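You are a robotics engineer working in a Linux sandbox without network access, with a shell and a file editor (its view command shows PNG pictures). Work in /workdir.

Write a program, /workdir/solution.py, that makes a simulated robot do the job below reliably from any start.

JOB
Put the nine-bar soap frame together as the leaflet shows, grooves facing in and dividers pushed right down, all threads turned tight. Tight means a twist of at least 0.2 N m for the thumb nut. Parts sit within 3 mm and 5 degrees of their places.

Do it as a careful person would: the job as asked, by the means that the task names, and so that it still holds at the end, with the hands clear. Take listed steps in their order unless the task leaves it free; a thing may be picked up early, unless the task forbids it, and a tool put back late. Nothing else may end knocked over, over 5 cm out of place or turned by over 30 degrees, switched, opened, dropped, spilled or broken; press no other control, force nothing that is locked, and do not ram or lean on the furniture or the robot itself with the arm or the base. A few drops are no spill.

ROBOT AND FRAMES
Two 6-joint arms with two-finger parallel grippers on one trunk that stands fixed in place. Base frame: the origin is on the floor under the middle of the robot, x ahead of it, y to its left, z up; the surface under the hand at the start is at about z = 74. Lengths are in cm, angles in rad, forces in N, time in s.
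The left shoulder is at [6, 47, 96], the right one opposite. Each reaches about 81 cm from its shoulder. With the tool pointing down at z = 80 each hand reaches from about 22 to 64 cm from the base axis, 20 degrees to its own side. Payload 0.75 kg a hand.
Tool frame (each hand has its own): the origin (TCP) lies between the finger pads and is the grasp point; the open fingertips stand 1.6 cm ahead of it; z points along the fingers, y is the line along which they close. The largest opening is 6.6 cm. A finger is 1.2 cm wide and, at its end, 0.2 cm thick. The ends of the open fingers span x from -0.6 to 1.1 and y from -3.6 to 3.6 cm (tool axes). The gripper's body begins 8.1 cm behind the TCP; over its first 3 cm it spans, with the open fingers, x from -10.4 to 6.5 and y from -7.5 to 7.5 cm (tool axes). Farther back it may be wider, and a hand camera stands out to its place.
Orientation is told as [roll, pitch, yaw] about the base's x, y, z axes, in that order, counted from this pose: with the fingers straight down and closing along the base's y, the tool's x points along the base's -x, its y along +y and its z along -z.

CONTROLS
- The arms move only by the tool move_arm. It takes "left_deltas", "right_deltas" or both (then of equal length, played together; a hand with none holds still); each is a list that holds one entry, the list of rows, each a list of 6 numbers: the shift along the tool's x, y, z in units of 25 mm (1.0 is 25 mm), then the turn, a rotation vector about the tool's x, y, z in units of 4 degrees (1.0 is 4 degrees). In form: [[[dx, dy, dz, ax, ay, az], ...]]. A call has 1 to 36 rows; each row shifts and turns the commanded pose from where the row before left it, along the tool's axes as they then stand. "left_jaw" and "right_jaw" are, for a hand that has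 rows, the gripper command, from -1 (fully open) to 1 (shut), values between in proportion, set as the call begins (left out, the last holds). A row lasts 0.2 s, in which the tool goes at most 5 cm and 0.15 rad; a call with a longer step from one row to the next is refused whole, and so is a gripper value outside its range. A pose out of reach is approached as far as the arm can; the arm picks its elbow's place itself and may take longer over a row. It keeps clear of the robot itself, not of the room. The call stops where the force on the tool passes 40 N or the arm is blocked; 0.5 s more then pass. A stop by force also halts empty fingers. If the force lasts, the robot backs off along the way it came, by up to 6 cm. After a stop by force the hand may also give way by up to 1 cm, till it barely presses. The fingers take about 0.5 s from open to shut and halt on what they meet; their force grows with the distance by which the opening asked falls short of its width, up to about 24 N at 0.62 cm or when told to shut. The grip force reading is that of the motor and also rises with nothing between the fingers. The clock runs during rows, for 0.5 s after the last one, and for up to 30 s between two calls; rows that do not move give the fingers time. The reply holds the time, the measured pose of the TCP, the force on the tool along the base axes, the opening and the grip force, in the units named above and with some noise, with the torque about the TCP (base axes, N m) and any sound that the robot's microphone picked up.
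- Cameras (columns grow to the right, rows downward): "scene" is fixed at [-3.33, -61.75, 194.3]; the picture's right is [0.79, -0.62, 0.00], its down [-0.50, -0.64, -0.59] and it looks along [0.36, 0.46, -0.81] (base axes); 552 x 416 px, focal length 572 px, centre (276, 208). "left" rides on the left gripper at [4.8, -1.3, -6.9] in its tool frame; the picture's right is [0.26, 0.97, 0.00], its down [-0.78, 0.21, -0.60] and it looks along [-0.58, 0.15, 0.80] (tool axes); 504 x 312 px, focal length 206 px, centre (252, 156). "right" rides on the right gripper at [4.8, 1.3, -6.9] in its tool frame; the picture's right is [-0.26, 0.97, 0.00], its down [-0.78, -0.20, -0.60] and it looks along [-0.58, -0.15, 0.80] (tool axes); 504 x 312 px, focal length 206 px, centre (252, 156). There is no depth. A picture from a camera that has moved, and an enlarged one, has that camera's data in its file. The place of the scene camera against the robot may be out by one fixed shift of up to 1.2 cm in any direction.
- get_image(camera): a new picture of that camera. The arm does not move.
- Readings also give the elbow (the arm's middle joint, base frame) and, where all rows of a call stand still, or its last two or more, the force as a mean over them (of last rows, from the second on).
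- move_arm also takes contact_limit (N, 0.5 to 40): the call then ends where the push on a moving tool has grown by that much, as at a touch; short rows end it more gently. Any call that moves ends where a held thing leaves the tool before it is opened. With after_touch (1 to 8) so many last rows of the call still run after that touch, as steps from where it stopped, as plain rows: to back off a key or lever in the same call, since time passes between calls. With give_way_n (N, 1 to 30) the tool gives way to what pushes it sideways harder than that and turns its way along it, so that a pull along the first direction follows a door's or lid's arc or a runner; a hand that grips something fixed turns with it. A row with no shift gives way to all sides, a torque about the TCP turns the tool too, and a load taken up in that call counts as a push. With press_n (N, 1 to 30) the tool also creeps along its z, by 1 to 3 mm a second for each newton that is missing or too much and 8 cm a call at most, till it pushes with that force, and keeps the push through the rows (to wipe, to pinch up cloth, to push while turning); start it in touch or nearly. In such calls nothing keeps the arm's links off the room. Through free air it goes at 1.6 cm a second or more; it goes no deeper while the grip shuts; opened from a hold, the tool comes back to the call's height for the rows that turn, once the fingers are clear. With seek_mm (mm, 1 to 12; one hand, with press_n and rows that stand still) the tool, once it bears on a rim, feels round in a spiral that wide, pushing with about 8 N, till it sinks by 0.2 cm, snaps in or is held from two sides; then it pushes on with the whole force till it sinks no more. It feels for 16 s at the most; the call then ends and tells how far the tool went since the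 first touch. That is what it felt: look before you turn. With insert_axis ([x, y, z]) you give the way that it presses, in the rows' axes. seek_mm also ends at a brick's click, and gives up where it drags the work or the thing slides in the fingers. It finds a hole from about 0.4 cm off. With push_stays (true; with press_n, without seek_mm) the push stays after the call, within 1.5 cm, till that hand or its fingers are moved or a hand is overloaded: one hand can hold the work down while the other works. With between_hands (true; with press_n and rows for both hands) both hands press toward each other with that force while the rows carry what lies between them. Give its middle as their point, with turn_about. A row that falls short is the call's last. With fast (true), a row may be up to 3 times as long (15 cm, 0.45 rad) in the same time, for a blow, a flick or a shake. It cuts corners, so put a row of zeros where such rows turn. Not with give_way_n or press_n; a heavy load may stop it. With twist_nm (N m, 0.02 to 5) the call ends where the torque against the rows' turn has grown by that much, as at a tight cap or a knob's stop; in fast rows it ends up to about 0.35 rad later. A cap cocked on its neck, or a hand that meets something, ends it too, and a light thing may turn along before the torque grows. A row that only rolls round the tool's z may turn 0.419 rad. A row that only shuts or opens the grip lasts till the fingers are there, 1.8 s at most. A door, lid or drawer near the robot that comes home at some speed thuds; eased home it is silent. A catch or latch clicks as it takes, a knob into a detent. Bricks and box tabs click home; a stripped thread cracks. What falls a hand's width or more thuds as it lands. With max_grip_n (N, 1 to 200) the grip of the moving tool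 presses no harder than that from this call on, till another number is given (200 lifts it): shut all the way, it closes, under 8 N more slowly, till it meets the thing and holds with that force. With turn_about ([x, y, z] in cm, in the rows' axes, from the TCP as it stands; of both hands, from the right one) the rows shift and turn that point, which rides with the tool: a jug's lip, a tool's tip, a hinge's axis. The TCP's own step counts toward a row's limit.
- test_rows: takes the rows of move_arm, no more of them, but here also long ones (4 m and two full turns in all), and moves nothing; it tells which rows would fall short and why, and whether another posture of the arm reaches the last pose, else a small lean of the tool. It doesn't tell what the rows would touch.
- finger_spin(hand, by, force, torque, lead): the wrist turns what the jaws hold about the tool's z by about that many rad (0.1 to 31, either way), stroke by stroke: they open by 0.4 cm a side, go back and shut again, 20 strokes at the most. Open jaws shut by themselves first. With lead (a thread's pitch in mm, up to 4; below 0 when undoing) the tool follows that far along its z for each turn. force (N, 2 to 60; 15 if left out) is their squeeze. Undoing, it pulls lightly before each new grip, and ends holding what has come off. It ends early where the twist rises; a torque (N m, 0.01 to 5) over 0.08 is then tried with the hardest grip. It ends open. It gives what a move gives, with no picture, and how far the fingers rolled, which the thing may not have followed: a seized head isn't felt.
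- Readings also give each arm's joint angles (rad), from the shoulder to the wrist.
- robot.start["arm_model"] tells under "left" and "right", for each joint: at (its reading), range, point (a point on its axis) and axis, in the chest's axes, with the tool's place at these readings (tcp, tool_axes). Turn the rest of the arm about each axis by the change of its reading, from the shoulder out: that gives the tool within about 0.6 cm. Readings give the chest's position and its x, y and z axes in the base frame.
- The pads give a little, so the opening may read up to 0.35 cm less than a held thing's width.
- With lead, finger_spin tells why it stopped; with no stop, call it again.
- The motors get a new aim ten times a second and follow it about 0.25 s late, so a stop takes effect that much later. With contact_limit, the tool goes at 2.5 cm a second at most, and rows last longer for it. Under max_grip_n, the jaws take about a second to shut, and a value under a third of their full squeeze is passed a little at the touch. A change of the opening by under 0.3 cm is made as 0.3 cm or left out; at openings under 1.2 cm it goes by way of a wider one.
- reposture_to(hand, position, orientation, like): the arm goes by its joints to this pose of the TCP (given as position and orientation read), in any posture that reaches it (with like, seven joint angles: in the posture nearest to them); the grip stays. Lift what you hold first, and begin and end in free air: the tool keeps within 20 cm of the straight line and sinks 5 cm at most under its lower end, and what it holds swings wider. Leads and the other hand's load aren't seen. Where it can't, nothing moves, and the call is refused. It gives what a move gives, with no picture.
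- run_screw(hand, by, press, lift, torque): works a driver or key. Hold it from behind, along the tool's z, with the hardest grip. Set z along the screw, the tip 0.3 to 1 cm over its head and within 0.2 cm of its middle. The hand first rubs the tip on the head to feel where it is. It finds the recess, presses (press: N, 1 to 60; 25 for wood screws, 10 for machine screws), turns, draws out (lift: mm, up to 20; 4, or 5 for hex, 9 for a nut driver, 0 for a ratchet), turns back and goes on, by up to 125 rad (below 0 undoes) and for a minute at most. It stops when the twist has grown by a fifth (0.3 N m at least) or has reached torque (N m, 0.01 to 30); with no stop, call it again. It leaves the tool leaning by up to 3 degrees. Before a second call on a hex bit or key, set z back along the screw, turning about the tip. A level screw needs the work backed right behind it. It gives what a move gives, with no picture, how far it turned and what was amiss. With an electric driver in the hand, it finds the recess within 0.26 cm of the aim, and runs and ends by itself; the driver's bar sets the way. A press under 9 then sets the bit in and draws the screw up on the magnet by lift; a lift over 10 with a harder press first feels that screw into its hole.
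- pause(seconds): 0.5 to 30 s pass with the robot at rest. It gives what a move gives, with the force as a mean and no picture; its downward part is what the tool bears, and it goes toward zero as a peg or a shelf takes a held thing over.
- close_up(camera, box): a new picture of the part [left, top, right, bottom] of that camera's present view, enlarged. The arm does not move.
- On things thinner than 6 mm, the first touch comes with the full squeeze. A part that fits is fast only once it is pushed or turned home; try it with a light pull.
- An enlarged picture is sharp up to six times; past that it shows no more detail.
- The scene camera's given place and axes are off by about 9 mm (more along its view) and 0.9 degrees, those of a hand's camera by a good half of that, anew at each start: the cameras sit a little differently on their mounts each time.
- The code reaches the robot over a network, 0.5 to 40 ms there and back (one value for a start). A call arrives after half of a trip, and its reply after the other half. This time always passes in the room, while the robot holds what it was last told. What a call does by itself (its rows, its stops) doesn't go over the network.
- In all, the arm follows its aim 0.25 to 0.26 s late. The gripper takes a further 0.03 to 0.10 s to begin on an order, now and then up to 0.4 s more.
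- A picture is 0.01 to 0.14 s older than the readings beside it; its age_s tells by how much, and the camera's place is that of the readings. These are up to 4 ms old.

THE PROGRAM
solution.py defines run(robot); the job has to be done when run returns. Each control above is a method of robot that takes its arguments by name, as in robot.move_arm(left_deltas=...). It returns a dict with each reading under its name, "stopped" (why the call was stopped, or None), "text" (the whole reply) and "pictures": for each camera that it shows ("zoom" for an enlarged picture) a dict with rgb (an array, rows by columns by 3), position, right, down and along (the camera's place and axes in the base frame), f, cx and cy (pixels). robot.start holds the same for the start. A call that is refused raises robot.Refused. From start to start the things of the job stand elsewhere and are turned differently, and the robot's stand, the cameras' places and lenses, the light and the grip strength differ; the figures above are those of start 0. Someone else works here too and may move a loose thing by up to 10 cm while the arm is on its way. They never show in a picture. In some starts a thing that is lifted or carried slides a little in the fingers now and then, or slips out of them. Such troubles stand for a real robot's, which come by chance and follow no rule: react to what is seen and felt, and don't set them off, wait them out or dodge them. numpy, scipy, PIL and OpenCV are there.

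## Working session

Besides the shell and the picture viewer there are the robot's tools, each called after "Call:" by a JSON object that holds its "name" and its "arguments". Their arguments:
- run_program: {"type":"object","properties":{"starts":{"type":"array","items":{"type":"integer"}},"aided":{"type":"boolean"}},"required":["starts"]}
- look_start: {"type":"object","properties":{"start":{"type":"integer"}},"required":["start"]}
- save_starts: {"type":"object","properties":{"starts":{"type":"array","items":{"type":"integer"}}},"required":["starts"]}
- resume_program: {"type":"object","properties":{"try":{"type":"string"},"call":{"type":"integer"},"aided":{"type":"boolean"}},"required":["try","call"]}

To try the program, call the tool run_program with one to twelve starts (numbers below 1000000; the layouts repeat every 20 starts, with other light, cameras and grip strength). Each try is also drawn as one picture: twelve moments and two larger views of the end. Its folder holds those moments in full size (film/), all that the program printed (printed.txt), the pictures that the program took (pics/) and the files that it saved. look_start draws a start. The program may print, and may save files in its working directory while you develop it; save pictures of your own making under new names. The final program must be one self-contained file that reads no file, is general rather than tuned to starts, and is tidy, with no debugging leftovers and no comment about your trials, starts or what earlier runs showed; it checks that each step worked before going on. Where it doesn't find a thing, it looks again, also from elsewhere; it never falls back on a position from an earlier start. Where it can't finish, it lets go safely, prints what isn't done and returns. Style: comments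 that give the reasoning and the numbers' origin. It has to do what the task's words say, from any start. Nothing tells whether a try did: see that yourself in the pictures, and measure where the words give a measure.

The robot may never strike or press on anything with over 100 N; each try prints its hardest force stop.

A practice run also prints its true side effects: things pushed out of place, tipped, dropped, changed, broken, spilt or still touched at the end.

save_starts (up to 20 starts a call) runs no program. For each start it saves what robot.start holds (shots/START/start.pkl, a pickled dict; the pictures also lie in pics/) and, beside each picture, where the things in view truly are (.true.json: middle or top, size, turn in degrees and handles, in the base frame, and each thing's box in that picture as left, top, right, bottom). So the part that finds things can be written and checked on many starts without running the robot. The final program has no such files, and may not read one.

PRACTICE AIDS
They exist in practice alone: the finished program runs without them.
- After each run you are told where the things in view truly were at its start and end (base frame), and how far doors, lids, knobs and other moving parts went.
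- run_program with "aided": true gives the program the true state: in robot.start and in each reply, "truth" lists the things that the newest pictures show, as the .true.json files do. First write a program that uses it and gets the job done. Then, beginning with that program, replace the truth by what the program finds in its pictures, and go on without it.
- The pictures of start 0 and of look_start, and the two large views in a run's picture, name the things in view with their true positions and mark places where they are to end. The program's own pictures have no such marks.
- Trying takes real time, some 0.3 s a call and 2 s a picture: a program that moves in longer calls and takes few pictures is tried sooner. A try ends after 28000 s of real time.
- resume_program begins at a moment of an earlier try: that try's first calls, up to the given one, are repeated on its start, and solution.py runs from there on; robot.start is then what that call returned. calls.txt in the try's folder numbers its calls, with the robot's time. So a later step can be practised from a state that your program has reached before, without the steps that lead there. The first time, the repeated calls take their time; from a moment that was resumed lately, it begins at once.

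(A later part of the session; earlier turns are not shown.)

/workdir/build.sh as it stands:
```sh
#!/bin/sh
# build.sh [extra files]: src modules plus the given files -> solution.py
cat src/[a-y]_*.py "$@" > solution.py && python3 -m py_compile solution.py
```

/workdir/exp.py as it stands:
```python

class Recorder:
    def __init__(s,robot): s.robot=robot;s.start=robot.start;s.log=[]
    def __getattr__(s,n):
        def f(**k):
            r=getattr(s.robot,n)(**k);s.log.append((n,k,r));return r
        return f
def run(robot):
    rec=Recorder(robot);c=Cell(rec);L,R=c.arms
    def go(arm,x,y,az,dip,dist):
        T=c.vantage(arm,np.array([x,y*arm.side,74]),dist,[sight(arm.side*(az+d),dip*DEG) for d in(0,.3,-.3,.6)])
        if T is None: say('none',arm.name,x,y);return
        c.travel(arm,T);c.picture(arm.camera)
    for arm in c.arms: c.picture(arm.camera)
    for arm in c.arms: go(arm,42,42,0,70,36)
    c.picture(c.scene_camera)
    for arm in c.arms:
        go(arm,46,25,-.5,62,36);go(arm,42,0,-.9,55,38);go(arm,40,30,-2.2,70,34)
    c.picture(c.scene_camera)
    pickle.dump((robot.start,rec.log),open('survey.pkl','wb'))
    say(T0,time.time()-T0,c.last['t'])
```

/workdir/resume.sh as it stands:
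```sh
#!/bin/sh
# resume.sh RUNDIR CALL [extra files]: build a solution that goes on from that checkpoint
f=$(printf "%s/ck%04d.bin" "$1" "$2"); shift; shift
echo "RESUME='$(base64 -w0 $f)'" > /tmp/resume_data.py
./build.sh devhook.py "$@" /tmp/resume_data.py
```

```bash
cd /workdir
tail -3 solution.py; python3 -m pyflakes solution.py 2>/dev/null | head
```

```text
    except Exception:
        say(traceback.format_exc()[-900:])
    say('end');print(open('log.txt').read()[-150:])
```

Call:
{"name": "run_program", "arguments": {"starts": [22,20], "aided": true}}

```text
start 22: the program ran to its end; ended at 364 s after 197 calls; force stops 0; side effects: none; picture: runs/019_start22/film.png
truly, at the start (base frame, cm): frame base middle [49.9, -1.2, 78.4], turned -84.0 degrees; frame side middle [54.6, 29.7, 77.1], turned -88.0 degrees; frame side middle [59.0, 29.9, 77.1], turned -88.0 degrees; frame end middle [53.8, -27.5, 77.1], turned -90.0 degrees; frame end middle [58.2, -27.5, 77.1], turned -90.0 degrees; long divider middle [47.0, 29.4, 76.9], turned -88.0 degrees; long divider middle [50.6, 29.5, 76.9], turned -88.0 degrees; cross divider middle [46.2, -27.5, 76.9], turned -90.0 degrees; cross divider middle [49.8, -27.5, 76.9], turned -90.0 degrees; clamp bar middle [42.8, 29.2, 76.2], turned -88.0 degrees; clamp bar middle [38.8, 29.1, 76.2], turned -88.0 degrees; thumb nut middle [43.1, -44.2, 74.8], turned -24.0 degrees; thumb nut middle [39.7, -25.1, 75.6], turned 90.0 degrees; thumb nut middle [39.7, -29.9, 75.6], turned 90.0 degrees; thumb nut middle [32.1, -14.2, 74.8], turned 106.0 degrees; short parts rack middle [48.2, -27.5, 75.1], turned -90.0 degrees
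truly, at the end (base frame, cm): frame base middle [37.4, -1.2, 78.4], turned -90.0 degrees; frame side middle [45.5, -1.2, 77.9], turned -90.0 degrees; frame side middle [29.4, -1.2, 77.9], turned 90.0 degrees; frame end middle [37.4, -8.6, 76.5], turned 178.0 degrees; frame end middle [37.4, -10.4, 79.0], turned 180.0 degrees; long divider middle [47.0, 29.4, 76.9], turned -88.0 degrees; long divider middle [50.6, 29.5, 76.9], turned -88.0 degrees; cross divider middle [46.1, -27.5, 76.9], turned -90.0 degrees; cross divider middle [49.7, -27.5, 76.9], turned -90.0 degrees; clamp bar middle [42.8, 29.2, 76.2], turned -88.0 degrees; clamp bar middle [38.8, 29.1, 76.2], turned -88.0 degrees; thumb nut middle [43.1, -44.2, 74.8], turned -24.0 degrees; thumb nut middle [39.6, -25.1, 75.6], turned 90.0 degrees; thumb nut middle [39.6, -29.9, 75.6], turned 90.0 degrees; thumb nut middle [32.0, 23.6, 74.8], turned -61.0 degrees; short parts rack middle [48.1, -27.5, 75.1], turned -90.0 degrees
ing a end to its place
[197 177s] TROUBLE no hand can bring a end to its place
[197 178s] TROUBLE no hand can bring a end to its place
[197 178s] end

start 20: the program ran to its end; ended at 947 s after 578 calls; force stops 1, the hardest at 41 N; side effects: slab bar is still touched; slab bar is still touched; picture: runs/019_start20/film.png
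truly, at the start (base frame, cm): frame base middle [51.7, -1.7, 78.4], turned 170.0 degrees; frame side middle [53.2, 30.9, 77.1], turned -88.0 degrees; frame side middle [57.6, 31.0, 77.1], turned -88.0 degrees; frame end middle [53.8, -27.5, 77.1], turned -90.0 degrees; frame end middle [58.2, -27.5, 77.1], turned -90.0 degrees; long divider middle [45.6, 30.7, 76.9], turned -88.0 degrees; long divider middle [49.2, 30.8, 76.9], turned -88.0 degrees; cross divider middle [46.2, -27.5, 76.9], turned -90.0 degrees; cross divider middle [49.8, -27.5, 76.9], turned -90.0 degrees; clamp bar middle [41.4, 30.5, 76.2], turned -88.0 degrees; clamp bar middle [30.6, 28.8, 74.6], turned -95.0 degrees; thumb nut middle [32.0, -6.2, 74.8], turned -146.0 degrees; thumb nut middle [39.7, -25.1, 75.6], turned 90.0 degrees; thumb nut middle [38.5, -30.6, 75.6], turned -5.0 degrees; thumb nut middle [69.7, -37.5, 74.8], turned -123.0 degrees; long parts rack middle [47.6, 30.7, 75.1], turned -88.0 degrees
truly, at the end (base frame, cm): frame base middle [40.1, -0.5, 78.4], turned 180.0 degrees; frame side middle [40.1, 7.6, 77.9], turned 0.0 degrees; frame side middle [40.0, -8.6, 77.9], turned 180.0 degrees; frame end middle [29.7, -0.3, 77.9], turned 90.0 degrees; frame end middle [50.6, -0.5, 77.9], turned -90.0 degrees; long divider middle [40.1, 2.2, 78.1], turned -1.0 degrees; long divider middle [40.0, -2.9, 78.1], turned 179.0 degrees; cross divider middle [36.8, -0.4, 78.1], turned -90.0 degrees; cross divider middle [43.4, -0.4, 78.1], turned -90.0 degrees; clamp bar middle [40.2, 7.5, 84.6], turned 0.0 degrees; clamp bar middle [39.6, 7.4, 83.4], turned 0.0 degrees; thumb nut middle [32.4, 51.8, 74.8], turned -88.0 degrees; thumb nut middle [39.6, -25.1, 75.6], turned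 90.0 degrees; thumb nut middle [38.4, -30.6, 75.6], turned -5.0 degrees; thumb nut middle [69.7, -37.5, 74.8], turned -123.0 degrees; long parts rack middle [47.5, 30.7, 75.1], turned -88.0 degrees
truly, parts that move: microwave door turns from 0 (shut) to 100 (open) degrees: 0 at the start, 0 to 0 on the way, 0 at the end
d): the force on the tool passed its limit at 41 N (the readings are from after the stop); the commanded pose is now the measured one

[578 457s] end
```

```bash
cd /workdir && cut -c1-170 runs/019_start22/log.txt | grep -v "stand by\|measured \[True, True, True\]" | head -70
```

```text
[20 37s] found {} 28.0
[20 37s] checkpoint t 28.4
[20 37s] base goal [37.   -1.18 74.  ] [ 0.  0. 90.] [nut]
[35 48s] shut nut 2.51 [ 0.21 -0.06 -0.21] [ 0.11 -0.02 -0.05]
[41 53s] measured [np.True_, np.True_, np.True_]
[49 57s] checkpoint t 107.3
[49 57s] base goal [37.   -1.19 74.  ] [ 0.  0. 90.] []
[60 63s] shut base 1.43 [-0.11 -0.04 -0.23] [ 0.26 -0.09  0.03]
[64 65s] shut base 1.43 [ 0.01 -0.04 -0.13] [0.03 0.22 0.13]
[64 65s] pull [-12.51  -0.01  -0.11] [1.43, 1.43]
[65 66s] pull [-0.77 -0.06 -0.01] [1.43, 1.43]
[66 67s] pull [ 0.02  0.01 -0.  ] [1.43, 1.43]
[73 70s] base at [37.   -1.21 73.99] 90.02125125617353
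[73 70s] checkpoint t 148.2
[73 71s] base goal False []
[73 71s] plan side left 0.2 True [0.35 0.   4.25] [  0. 180.   0.]
[76 73s] grooves [np.float64(19.0), np.float64(26.0)]
[85 76s] shut side 1.02 [ 0.04 -0.07  0.05] [0.27 0.05 0.05]
[91 83s] measured [np.True_, np.True_, None]
[91 83s] over side [-0.34  0.54  7.14 -0.33  0.58  7.51]
[100 88s] measured [np.True_, np.True_, None]
[100 88s] over side [0.08 0.1  5.35 0.08 0.08 5.26]
[109 92s] measured [np.True_, np.True_, None]
[109 92s] over side [0.03 0.03 5.36 0.03 0.04 5.31]
[112 95s] measured [np.True_, np.True_, None]
[112 95s] entered [-0.05  0.03  3.4  -0.05  0.02  3.45]
[113 95s] down [0.09 0.07 0.02 0.09 0.08 0.01]
[119 98s] seated side [np.True_, np.True_, np.False_] [ 0.22  0.06  0.08  0.22  0.12 -0.  ] TRUE [29.4, -1.2, 77.9] y90.0 t0
[119 98s] checkpoint t 215.0
[119 99s] plan side left 1.5 True [1.09 0.   4.45] [178.25   0.   -25.05]
[122 101s] grooves [np.float64(16.0), np.float64(28.5)]
[127 103s] shut side 1.02 [-0.03  0.04 -0.11] [ 0.    0.12 -0.06]
[133 111s] measured [np.True_, np.False_, None]
[133 111s] over side [ 0.22 -0.27  7.43  0.22 -0.39  6.95]
[142 116s] measured [np.True_, np.True_, None]
[142 116s] over side [-0.02 -0.12  5.3  -0.01  0.15  5.57]
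[145 117s] measured [np.True_, np.True_, None]
[145 117s] over side [-0.01 -0.04  5.4  -0.01  0.02  5.44]
[148 119s] measured [np.True_, np.True_, None]
[148 119s] entered [ 0.01 -0.    3.59  0.01 -0.08  3.35]
[149 120s] down [-0.11 -0.07  0.09 -0.11 -0.09  0.24]
[155 123s] seated side [np.True_, np.True_, np.True_] [-0.08 -0.04  0.01 -0.08 -0.04  0.03] TRUE [45.5, -1.2, 77.9] y-90.0 t0
[155 123s] checkpoint t 265.9
[155 123s] plan end right 0.1 True [0.35 0.   4.25] [  0. 180.   0.]
[158 125s] grooves [np.float64(11.5), np.float64(24.0)]
[165 128s] shut end 0.99 [ 0.07  0.06 -0.07] [-0.19 -0.05 -0.1 ]
[170 134s] measured [None, None, None]
[170 134s] TROUBLE a end is not where it was
[177 150s] plan end right 0.1 True [0.35 0.   4.25] [  0. 180.   0.]
[180 154s] grooves [np.float64(13.0), np.float64(32.5)]
[185 156s] shut end 0.99 [-0.04 -0.03 -0.19] [-0.01 -0.08  0.04]
[190 163s] measured [None, None, None]
[190 163s] TROUBLE a end is not where it was
[197 176s] TROUBLE no hand can bring a end to its place
[197 177s] TROUBLE no hand can bring a end to its place
[197 178s] TROUBLE no hand can bring a end to its place
[197 178s] end
```

```bash
cd /workdir && cut -c1-150 runs/019_start20/log.txt | grep -v "stand by\|measured \[True, True, True\]\|checkpoint\| over \|pull" | sed -n 1,95p
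```

```text
[20 32s] found {} 28.5
[20 32s] base goal [40.5  -0.37 74.  ] [0. 0. 0.] [nut]
[33 41s] shut nut 2.47 [-0.04  0.04 -0.04] [-0.05  0.13  0.04]
[37 44s] measured [None, None, np.True_]
[45 48s] base goal [40.5  -0.34 74.  ] [0. 0. 0.] []
[58 56s] shut base 1.43 [ 0.02 -0.06  0.18] [ 0.11 -0.07 -0.11]
[59 56s] shut base 1.43 [ 0.03 -0.04 -0.11] [-0.03 -0.25 -0.09]
[68 62s] base at [40.49 -0.2  73.99] 0.36510609889978995
[68 62s] base goal False []
[68 62s] plan side left 0.1 True [-0.35  0.    4.25] [180.   0.   0.]
[73 66s] grooves [np.float64(14.0), np.float64(21.5)]
[84 70s] shut side 0.99 [ 0.03 -0.06 -0.01] [ 0.15 -0.07  0.13]
[90 76s] measured [None, np.True_, None]
[99 80s] measured [None, np.True_, None]
[102 82s] measured [None, np.True_, None]
[102 82s] entered [ 0.02  0.09  3.7   0.02 -0.01  3.69]
[103 83s] down [-0.09  0.1   0.07 -0.09  0.05  0.13]
[109 86s] seated side [np.True_, None, np.True_] [-0.06  0.09 -0.05 -0.06  0.11  0.04] TRUE [40.2, 7.6, 77.9] y0.0 t0
[109 87s] plan side left 6.0 False [-1.76  0.    4.26] [178.25   0.    25.05]
[112 89s] grooves [np.float64(18.5), np.float64(25.5)]
[123 93s] shut side 1.01 [ 0.04 -0.03 -0.1 ] [-0.08 -0.01  0.08]
[129 100s] measured [np.True_, np.True_, None]
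[139 106s] plan side right 0.1 True [0.35 0.   4.25] [  0. 180.   0.]
[144 111s] grooves [np.float64(13.0), np.float64(25.0)]
[157 116s] shut side 1.01 [ 0.04 -0.12 -0.01] [ 0.09  0.2  -0.25]
[162 120s] measured [np.True_, np.True_, None]
[171 125s] measured [np.True_, np.True_, None]
[180 130s] measured [np.True_, np.True_, None]
[184 132s] measured [np.True_, np.True_, None]
[187 134s] measured [np.True_, np.True_, None]
[187 134s] entered [-0.01  0.21  3.58 -0.01  0.1   3.46]
[188 135s] down [ 0.05 -0.01  0.06  0.05 -0.03  0.06]
[194 138s] seated side [np.True_, np.True_, np.True_] [ 0.09  0.    0.    0.09 -0.   -0.01] TRUE [40.1, -8.5, 77.9] y180.0 t0
[194 138s] plan end right 0.2 True [-0.35  0.    4.25] [180.   0.   0.]
[197 141s] grooves [np.float64(18.5), np.float64(30.5)]
[208 145s] shut end 0.99 [ 0.03  0.01 -0.14] [ 0.05  0.01 -0.18]
[215 154s] measured [None, np.True_, None]
[224 159s] measured [np.True_, np.False_, None]
[233 163s] measured [np.True_, np.True_, None]
[242 167s] measured [np.True_, np.True_, None]
[251 172s] measured [np.True_, np.True_, None]
[254 173s] measured [np.True_, np.True_, None]
[254 173s] entered [ 0.07 -0.03  3.25  0.07  0.01  3.2 ]
[255 175s] down [-0.13  0.11  0.15 -0.13  0.08  0.17]
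[261 178s] seated end [np.True_, np.True_, np.False_] [-0.17  0.03 -0.13 -0.17  0.08 -0.05] TRUE [29.7, -0.4, 77.9] y90.0 t0
[261 178s] plan end right 3.9 True [-2.93  0.    4.22] [176.39   0.    35.89]
[265 181s] grooves [np.float64(15.5), np.float64(30.0)]
[276 185s] shut end 0.99 [ 0.07 -0.01  0.08] [-0.03  0.22  0.07]
[281 190s] measured [np.True_, np.True_, None]
[289 194s] measured [np.True_, np.True_, None]
[292 196s] measured [np.True_, np.True_, None]
[292 196s] entered [ 0.02 -0.03  3.49  0.02 -0.03  3.45]
[293 197s] down [ 0.09 -0.14  0.12  0.09 -0.08  0.1 ]
[299 200s] seated end [np.True_, np.True_, np.True_] [ 0.09 -0.05  0.04  0.09 -0.06  0.02] TRUE [50.6, -0.4, 77.9] y-90.0 t0
[299 201s] plan long divider left 0.2 True [-0.35  0.    3.85] [180.   0.   0.]
[308 206s] shut long divider 0.18 [-0.01  0.03 -0.05] [-0.05  0.24  0.25]
[313 214s] measured [np.True_, np.True_, None]
[322 219s] measured [np.True_, np.True_, None]
[329 223s] measured [np.True_, np.True_, None]
[332 226s] measured [np.True_, np.True_, None]
[332 226s] entered [-0.09  0.19  3.57 -0.09  0.14  3.57]
[333 228s] down [-0.09  0.16  0.21 -0.09  0.18  0.26]
[339 231s] seated long divider [np.True_, np.True_, np.True_] [-0.12  0.17  0.16 -0.12  0.16  0.18] TRUE [40.2, 1.9, 78.1] y0.0 t0
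[339 231s] plan long divider left 1.5 True [-1.76  0.    3.86] [178.25   0.    25.05]
[349 236s] shut long divider 0.18 [ 0.02 -0.01 -0.05] [-0.06  0.04 -0.04]
[354 242s] measured [np.True_, np.True_, None]
[363 247s] measured [np.True_, np.False_, None]
[372 253s] measured [np.True_, np.False_, None]
[381 258s] measured [np.True_, np.False_, None]
[386 261s] measured [np.True_, np.False_, None]
[389 263s] measured [np.True_, np.True_, None]
[389 263s] entered [-0.03 -0.04  3.1  -0.03 -0.07  3.12]
[390 264s] down [ 0.11 -0.04  0.32  0.11 -0.19  0.27]
[396 268s] seated long divider [np.True_, np.True_, np.True_] [ 0.1  -0.11  0.15  0.1  -0.15  0.18] TRUE [40.2, -3.1, 78.1] y180.0 t0
[396 269s] plan cross divider right 0.1 True [0.35 0.   3.85] [  0. 180.   0.]
[413 277s] shut cross divider 0.18 [-0.1   0.03 -0.1 ] [-0.09 -0.12 -0.16]
[419 283s] measured [np.True_, np.True_, None]
[428 288s] measured [np.True_, np.True_, None]
[437 293s] measured [np.True_, np.True_, None]
[443 296s] measured [np.True_, np.True_, None]
[446 299s] measured [np.True_, np.False_, None]
[446 299s] entered [-0.13 -0.14  2.5  -0.13  0.03  2.74]
[447 301s] down [-0.03 -0.2   0.35 -0.03 -0.18  0.39]
[453 305s] seated cross divider [np.True_, np.True_, np.True_] [ 0.17 -0.09  0.4   0.17 -0.07  0.18] TRUE [36.8, -0.3, 78.1] y-90.0 t0
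[453 305s] plan cross divider right 1.1 True [-0.87  0.    3.97] [  0. 172.   0.]
[466 311s] shut cross divider 0.18 [ 0.03 -0.03 -0.04] [-0.05 -0.01 -0.07]
[471 316s] measured [np.True_, None, None]
[480 322s] measured [np.True_, None, None]
[486 327s] measured [np.True_, None, None]
[489 330s] measured [np.True_, None, None]
[489 330s] entered [ 0.29 -0.22  4.33  0.29 -0.23  4.04]
[492 333s] measured [np.True_, None, None]
[501 339s] measured [np.True_, None, None]
[504 342s] measured [np.True_, None, None]
[504 342s] entered [-0.14 -0.15  2.96 -0.14 -0.06  3.04]
```

```bash
cd /workdir && ls && wc -l src/*.py devhook.py && cat build.sh resume.sh
```

```text
G.pkl
__pycache__
armerr.pkl
build.sh
cams5.pkl
cams5b.pkl
contrasts.npy
dev.py
devhook.py
exp.py
explib.py
explib2.py
kin.py
mont.py
o1.txt
o2.txt
old
ov.py
pics
resume.sh
runs
shots
solution.py
src
start0
stitch.py
t1.py
t2.py
t2b.py
t3.py
t4.py
t5.py
t6.py
t7.py
view
    69 src/a_geom.py
   246 src/b_model.py
   385 src/c_vision.py
   197 src/d_arm.py
   240 src/e_cell.py
   260 src/f_find.py
    69 src/g_grasp.py
   204 src/h_hands.py
   304 src/i_job.py
    80 devhook.py
  2054 total
#!/bin/sh
# build.sh [extra files]: src modules plus the given files -> solution.py
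cat src/[a-y]_*.py "$@" > solution.py && python3 -m py_compile solution.py
#!/bin/sh
# resume.sh RUNDIR CALL [extra files]: build a solution that goes on from that checkpoint
f=$(printf "%s/ck%04d.bin" "$1" "$2"); shift; shift
echo "RESUME='$(base64 -w0 $f)'" > /tmp/resume_data.py
./build.sh devhook.py "$@" /tmp/resume_data.py
```

```bash
cd /workdir && cat src/a_geom.py src/b_model.py
```

```text
import contextlib
import copy
import itertools

import cv2
import numpy as np
from scipy.spatial.transform import Rotation

# ---------------------------------------------------------------------------------------------
# Poses: 4 x 4 matrices, lengths in cm, angles in rad
# ---------------------------------------------------------------------------------------------

DEG = np.pi / 180
X, Y, Z = np.eye(3)


def turn(vector):
    return cv2.Rodrigues(np.array(vector, float))[0]


def turn_of(matrix):
    return Rotation.from_matrix(matrix).as_rotvec()


def pose(position=(0, 0, 0), rotation=np.eye(3)):
    T = np.eye(4)
    T[:3, :3], T[:3, 3] = rotation, position
    return T


def flat(x, y, z, yaw=0.0):
    return pose((x, y, z), turn(Z * yaw))


def inverse(T):
    return pose(-T[:3, :3].T @ T[:3, 3], T[:3, :3].T)


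def apply(T, points):
    return np.asarray(points, float) @ T[:3, :3].T + T[:3, 3]


def step_pose(step):
    return pose(step[:3], turn(step[3:]))


def step_between(A, B):
    """Shift and turn that lead from pose A to pose B, in A's axes."""
    T = inverse(A) @ B
    return np.r_[T[:3, 3], turn_of(T[:3, :3])]


def shifted(T, shift):
    return pose(T[:3, 3] + shift, T[:3, :3])


def yaw_of(T):
    return np.arctan2(T[1, 0], T[0, 0])


def wrap(angle, period=2 * np.pi):
    return (angle + period / 2) % period - period / 2


def unit(vector):
    return vector / np.linalg.norm(vector)


norm = np.linalg.norm


# ---------------------------------------------------------------------------------------------
# Models of the things. Each is a few convex solids; its origin is the middle of its foot,
# x runs along it and z up.
# ---------------------------------------------------------------------------------------------

TABLE_Z = 74.0
TABLE, WHITE, BROWN, YELLOW, RACK, BLUE, PINK, GROOVE, BLACK, STEEL, HOLE, FINGER, HIDDEN = range(13)


class Solid:
    """The convex body between two matching rings of corners."""

    def __init__(self, first, second, tint):
        first, second = np.array(first, float), np.array(second, float)
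        n = len(first)
        self.tint = tint
        self.corners = np.vstack([first, second])
        ring = [(i, (i + 1) % n) for i in range(n)]
        self.edges = np.array(ring + [(a + n, b + n) for a, b in ring] + [(i, i + n) for i in range(n)])
        caps = [np.cross(r[1] - r[0], r[2] - r[0]) for r in (first, second)]
        normals = np.vstack([np.cross(np.roll(first, -1, 0) - first, second - first)] + caps)
        points = np.vstack([first, first[0], second[0]])
        outward = np.sign(np.sum(normals * (points - self.corners.mean(0)), axis=1))
        self.normals = normals * (outward / norm(normals, axis=1))[:, None]
        self.offsets = np.sum(self.normals * points, axis=1)


def prism(outline, axis, low, high, tint):
    """A convex outline, given in the two other axes, drawn out along one axis."""
    return Solid(*(np.insert(np.array(outline, float), axis, level, axis=1) for level in (low, high)), tint)


def oblong(xs, ys, z):
    return [(xs[0], ys[0], z), (xs[1], ys[0], z), (xs[1], ys[1], z), (xs[0], ys[1], z)]


def box(xs, ys, zs, tint):
    return Solid(oblong(xs, ys, zs[0]), oblong(xs, ys, zs[1]), tint)


def disc(x, y, radius, zs, tint, sides=20):
    angles = np.arange(sides) * 2 * np.pi / sides
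    return prism(np.c_[x + radius * np.cos(angles), y + radius * np.sin(angles)], 2, zs[0], zs[1], tint)


def span(half):
    return -half, half


G = dict(plate=1.6, floor=1.88, floor_x=9.85, floor_y=7.45, plate_x=13.5, plate_y=10.5,
         post_in=11.09, post_out=12.5, post_y0=6.31, post_y1=9.35, top=6.2, lead=0.15, lead_h=0.4,
         wing_x=8.7, wing_in=8.67, wing_out=9.35, wing_top=6.2, wlead=0.15, wlead_h=0.4,
         stud_x=11.8, stud_y=8.05, stud_r=0.3, stud_top=8.8, stud_c=0.05,
         side_l=11.0, side_g=3.35, end_l=7.45, end_g=2.55, wall_t=0.55, wall_h=4.6, groove=0.21, groove_y=0.15,
         flare=0.16, flare_h=0.3, end_c=0.12, end_ch=0.25, side_c=0.12, side_ch=0.25,
         long_l=10.25, long_g=3.35, cross_l=7.85, cross_g=2.55, div_t=0.15, div_h=4.2, slot=0.21, slot_h=2.05,
         sflare=0.17, sflare_h=0.28, div_c=0.19, div_ch=0.3,
         bar_l=13.0, bar_w=1.0, bar_h=1.2, hole_x=11.8, hole_r=0.4, nut_r=1.35, nut_h=1.6, nut_hole=0.33,
         board=0.8, rail_x=7.0, rail_y0=-3.55, rail_y1=10.5, brail_x=7.0, brail_w=0.58, brail_y0=-11.8, brail_y1=-4.45,
         rail_w=0.58, rail_top=2.2, srail_x=5.2, lrack_x=13.5, srack_x=10, rack_y=12.5,
         f_z=1.52, f_x0=-0.11, f_x1=0.88, f_t=0.158, f_r0=-1.09, f_r1=1.41, f_rt=1.42, f_y=-0.013, f_ry=0.258)


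def base_solids():
    g = G
    solids = [box(span(g['plate_x']), span(g['plate_y']), (0, g['plate']), WHITE),
              box(span(g['floor_x']), span(g['floor_y']), (g['plate'], g['floor']), WHITE)]
    for sx, sy in itertools.product((1, -1), repeat=2):
        post = [(g['post_in'], g['plate']), (g['post_out'], g['plate']), (g['post_out'], g['top']),
                (g['post_in'] + g['lead'], g['top']), (g['post_in'], g['top'] - g['lead_h'])]
        wing = [(g['wing_in'], g['plate']), (g['wing_out'], g['plate']), (g['wing_out'], g['wing_top']),
                (g['wing_in'] + g['wlead'], g['wing_top']), (g['wing_in'], g['wing_top'] - g['wlead_h'])]
        solids += [prism(np.array(post) * (sx, 1), 1, sy * g['post_y0'], sy * g['post_y1'], BROWN),
                   prism(np.array(wing) * (sy, 1), 0, sx * g['wing_x'], sx * g['post_in'], BROWN),
                   disc(sx * g['stud_x'], sy * g['stud_y'], g['stud_r'], (g['top'], g['stud_top'] - g['stud_c']), STEEL)]
    return solids


def wall_solids(half, groove_at, c, ch):
    """A side or an end: a back plate and three panels with the grooves between them, facing +y."""
    g = G
    h, w, f, fh = g['wall_h'], g['groove'], g['flare'], g['flare_h']
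    back = [(-half + c, 0), (half - c, 0), (half, ch), (half, h), (-half, h), (-half, ch)]
    a, b = groove_at - w, groove_at + w
    middle = [(-a, 0), (a, 0), (a, h - fh), (a - f, h), (-a + f, h), (-a, h - fh)]
    outer = np.array([(b, 0), (half - c, 0), (half, ch), (half, h), (b + f, h), (b, h - fh)])
    return [prism(back, 1, -g['wall_t'], g['groove_y'], YELLOW)] + [
        prism(panel, 1, g['groove_y'], g['wall_t'], YELLOW) for panel in (middle, outer, outer * (-1, 1))] + [
        box((k * a, k * b), (g['groove_y'], g['wall_t'] - 0.002), (0.002, h - fh), GROOVE) for k in (1, -1)]


def divider_solids(half, slot_at, slots_up, tint):
    g = G
    h, m, f, fh, c, ch = g['div_h'], g['slot_h'], g['sflare'], g['sflare_h'], g['div_c'], g['div_ch']
    a, b = slot_at - g['slot'], slot_at + g['slot']
    if slots_up:
        strip = [(-half + c, 0), (half - c, 0), (half, ch), (half, m), (-half, m), (-half, ch)]
        middle = [(-a, m), (a, m), (a, h - fh), (a - f, h), (-a + f, h), (-a, h - fh)]
        outer = np.array([(b, m), (half, m), (half, h), (b + f, h), (b, h - fh)])
    else:
        strip = [(-half, m), (half, m), (half, h), (-half, h)]
        middle = [(-a, m), (a, m), (a, fh), (a - f, 0), (-a + f, 0), (-a, fh)]
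        outer = np.array([(b, m), (half, m), (half, ch), (half - c, 0), (b + f, 0), (b, fh)])
    return [prism(part, 1, -g['div_t'], g['div_t'], tint) for part in (strip, middle, outer, outer * (-1, 1))]


def bar_solids():
    g = G
    return [box(span(g['bar_l']), span(g['bar_w']), (0, g['bar_h']), BROWN)] + [
        disc(x, 0, g['hole_r'], (-0.002, g['bar_h'] + 0.002), HOLE, 12) for x in span(g['hole_x'])]


def nut_solids():
    g = G
    return [disc(0, 0, g['nut_r'], (0.57, g['nut_h']), BLACK, 12), disc(0, 0, 0.6, (0, 0.57), YELLOW, 12),
            disc(0, 0, g['nut_hole'], (-0.002, g['nut_h'] + 0.002), HOLE, 12)]


def rack_solids(half, rail_at, for_bars):
    g = G
    solids = [box(span(half), span(g['rack_y']), (0, g['board']), RACK)]
    for x in span(rail_at):
        solids.append(box((x - g['rail_w'], x + g['rail_w']), (g['rail_y0'], g['rail_y1']), (g['board'], g['rail_top']), HIDDEN))
    for x in span(g['brail_x']) if for_bars else ():
        solids.append(box((x - g['brail_w'], x + g['brail_w']), (g['brail_y0'], g['brail_y1']), (g['board'], 1.6), HIDDEN))
    return solids


def finger_solids(side):
    g = G
    def level(z):
        k = (g['f_z'] - z) / 2.75
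        mix = lambda a, b: g[a] + k * (g[b] - g[a])
        return oblong((mix('f_x0', 'f_r0'), mix('f_x1', 'f_r1')), (side * mix('f_y', 'f_ry'), side * mix('f_t', 'f_rt')), z)
    rings = [level(-1.23)] + [oblong(xs, side * np.array(ys), z) for xs, ys, z in (
        ((-2.05, 2.0), (0.45, 2.25), -3.45), ((-2.65, 2.85), (0.55, 2.45), -4.75), ((-2.65, 3.05), (0.55, 2.45), -7.7))]
    return [Solid(level(g['f_z']), level(-1.23), FINGER)] + [Solid(a, b, HIDDEN) for a, b in zip(rings, rings[1:])]


def gripper_solids():
    """The gripper's body as the task gives it, and the wrist behind it."""
    return [box((-10.4, 6.5), span(7.5), (-11.1, -8.1), HIDDEN), box((-10.4, 6.5), span(4.5), (-15.0, -11.1), HIDDEN),
            box(span(3.5), span(4.0), (-23.0, -15.0), HIDDEN)]


def make_solids():
    g = G
    return {'base': base_solids(),
            'side': wall_solids(g['side_l'], g['side_g'], g['side_c'], g['side_ch']),
            'end': wall_solids(g['end_l'], g['end_g'], g['end_c'], g['end_ch']),
            'long divider': divider_solids(g['long_l'], g['long_g'], True, BLUE),
            'cross divider': divider_solids(g['cross_l'], g['cross_g'], False, PINK),
            'bar': bar_solids(), 'nut': nut_solids(),
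            'long rack': rack_solids(g['lrack_x'], g['rail_x'], True),
            'short rack': rack_solids(g['srack_x'], g['srail_x'], False),
            'finger+': finger_solids(1), 'finger-': finger_solids(-1), 'hand': gripper_solids(),
            'leaflet': [box((0, 30), span(25), (0, 30), HIDDEN)],
            'link': [box(span(4.0), span(5.0), (-4.0, 34.0), HIDDEN)]}


class Shape:
    """A model's solids, with their planes and points along their edges gathered for distance tests."""

    def __init__(self, solids):
        self.solids = solids
        self.normals = np.vstack([solid.normals for solid in solids])
        self.offsets = np.concatenate([solid.offsets for solid in solids])
        self.firsts = np.cumsum([0] + [len(solid.offsets) for solid in solids[:-1]])
        points = np.vstack([np.linspace(a, b, int(norm(b - a) / 0.7) + 2)
                            for solid in solids for a, b in solid.corners[solid.edges]])
        self.points = points[np.unique(np.round(points / 0.2), axis=0, return_index=True)[1]]
        self.low, self.high = points.min(0), points.max(0)
        self.middle, self.size = (self.low + self.high) / 2, self.high - self.low
        self.corners = np.array(list(itertools.product(*zip(self.low, self.high))))

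    def distance(self, points, enough):
        near = points[np.all((points > self.low - enough) & (points < self.high + enough), axis=1)]
        if not len(near):
            return enough
        return min(np.maximum.reduceat(near @ self.normals.T - self.offsets, self.firsts, axis=1).min(), enough)


SHAPES = {kind: Shape(solids) for kind, solids in make_solids().items()}


class Body:
    """A thing, a hand or a camera, with its pose in the frame of whatever carries it."""

    def __init__(self, kind, local=np.eye(4), parent=None):
        self.kind, self.local, self.parent = kind, local, parent
        self.shape = SHAPES.get(kind)

    @property
    def T(self):
        return self.local if self.parent is None else self.parent.T @ self.local

    @property
    def at(self):
        return self.T[:3, 3]

    @property
    def middle(self):
        return apply(self.T, self.shape.middle)

    @property
    def corners(self):
        return apply(self.T, self.shape.corners)

    def put(self, T):
        self.local = T if self.parent is None else inverse(self.parent.T) @ T

    def hand_to(self, parent):
        T = self.T
        self.parent = parent
        self.put(T)

    def chain(self):
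        return [self] + (self.parent.chain() if self.parent else [])

    def state(self):
        return self.local

    def restate(self, state, step):
        self.local = state @ step_pose(step)

    def twists(self):
        """Shift and turn, in its own axes, for a unit of each of the six numbers that place it."""
        return np.eye(6)


def gap(movers, obstacles, table=False, enough=5.0):
    """The least distance between two sets of bodies, below 0 where they overlap, and enough at the most."""
    least = enough
    placed = [(body.shape, body.T, body.middle) for body in obstacles]
    for mover in movers:
        own, T, middle = mover.shape, mover.T, mover.middle
        if table:
            least = min(least, apply(T, own.points)[:, 2].min() - TABLE_Z)
        for shape, U, other_middle in placed:
            if norm(middle - other_middle) < (norm(own.size) + norm(shape.size)) / 2 + least:
                between = inverse(U) @ T
                least = min(least, shape.distance(apply(between, own.points), max(least, 0)),
                            own.distance(apply(inverse(between), shape.points), max(least, 0)))
    return least
```

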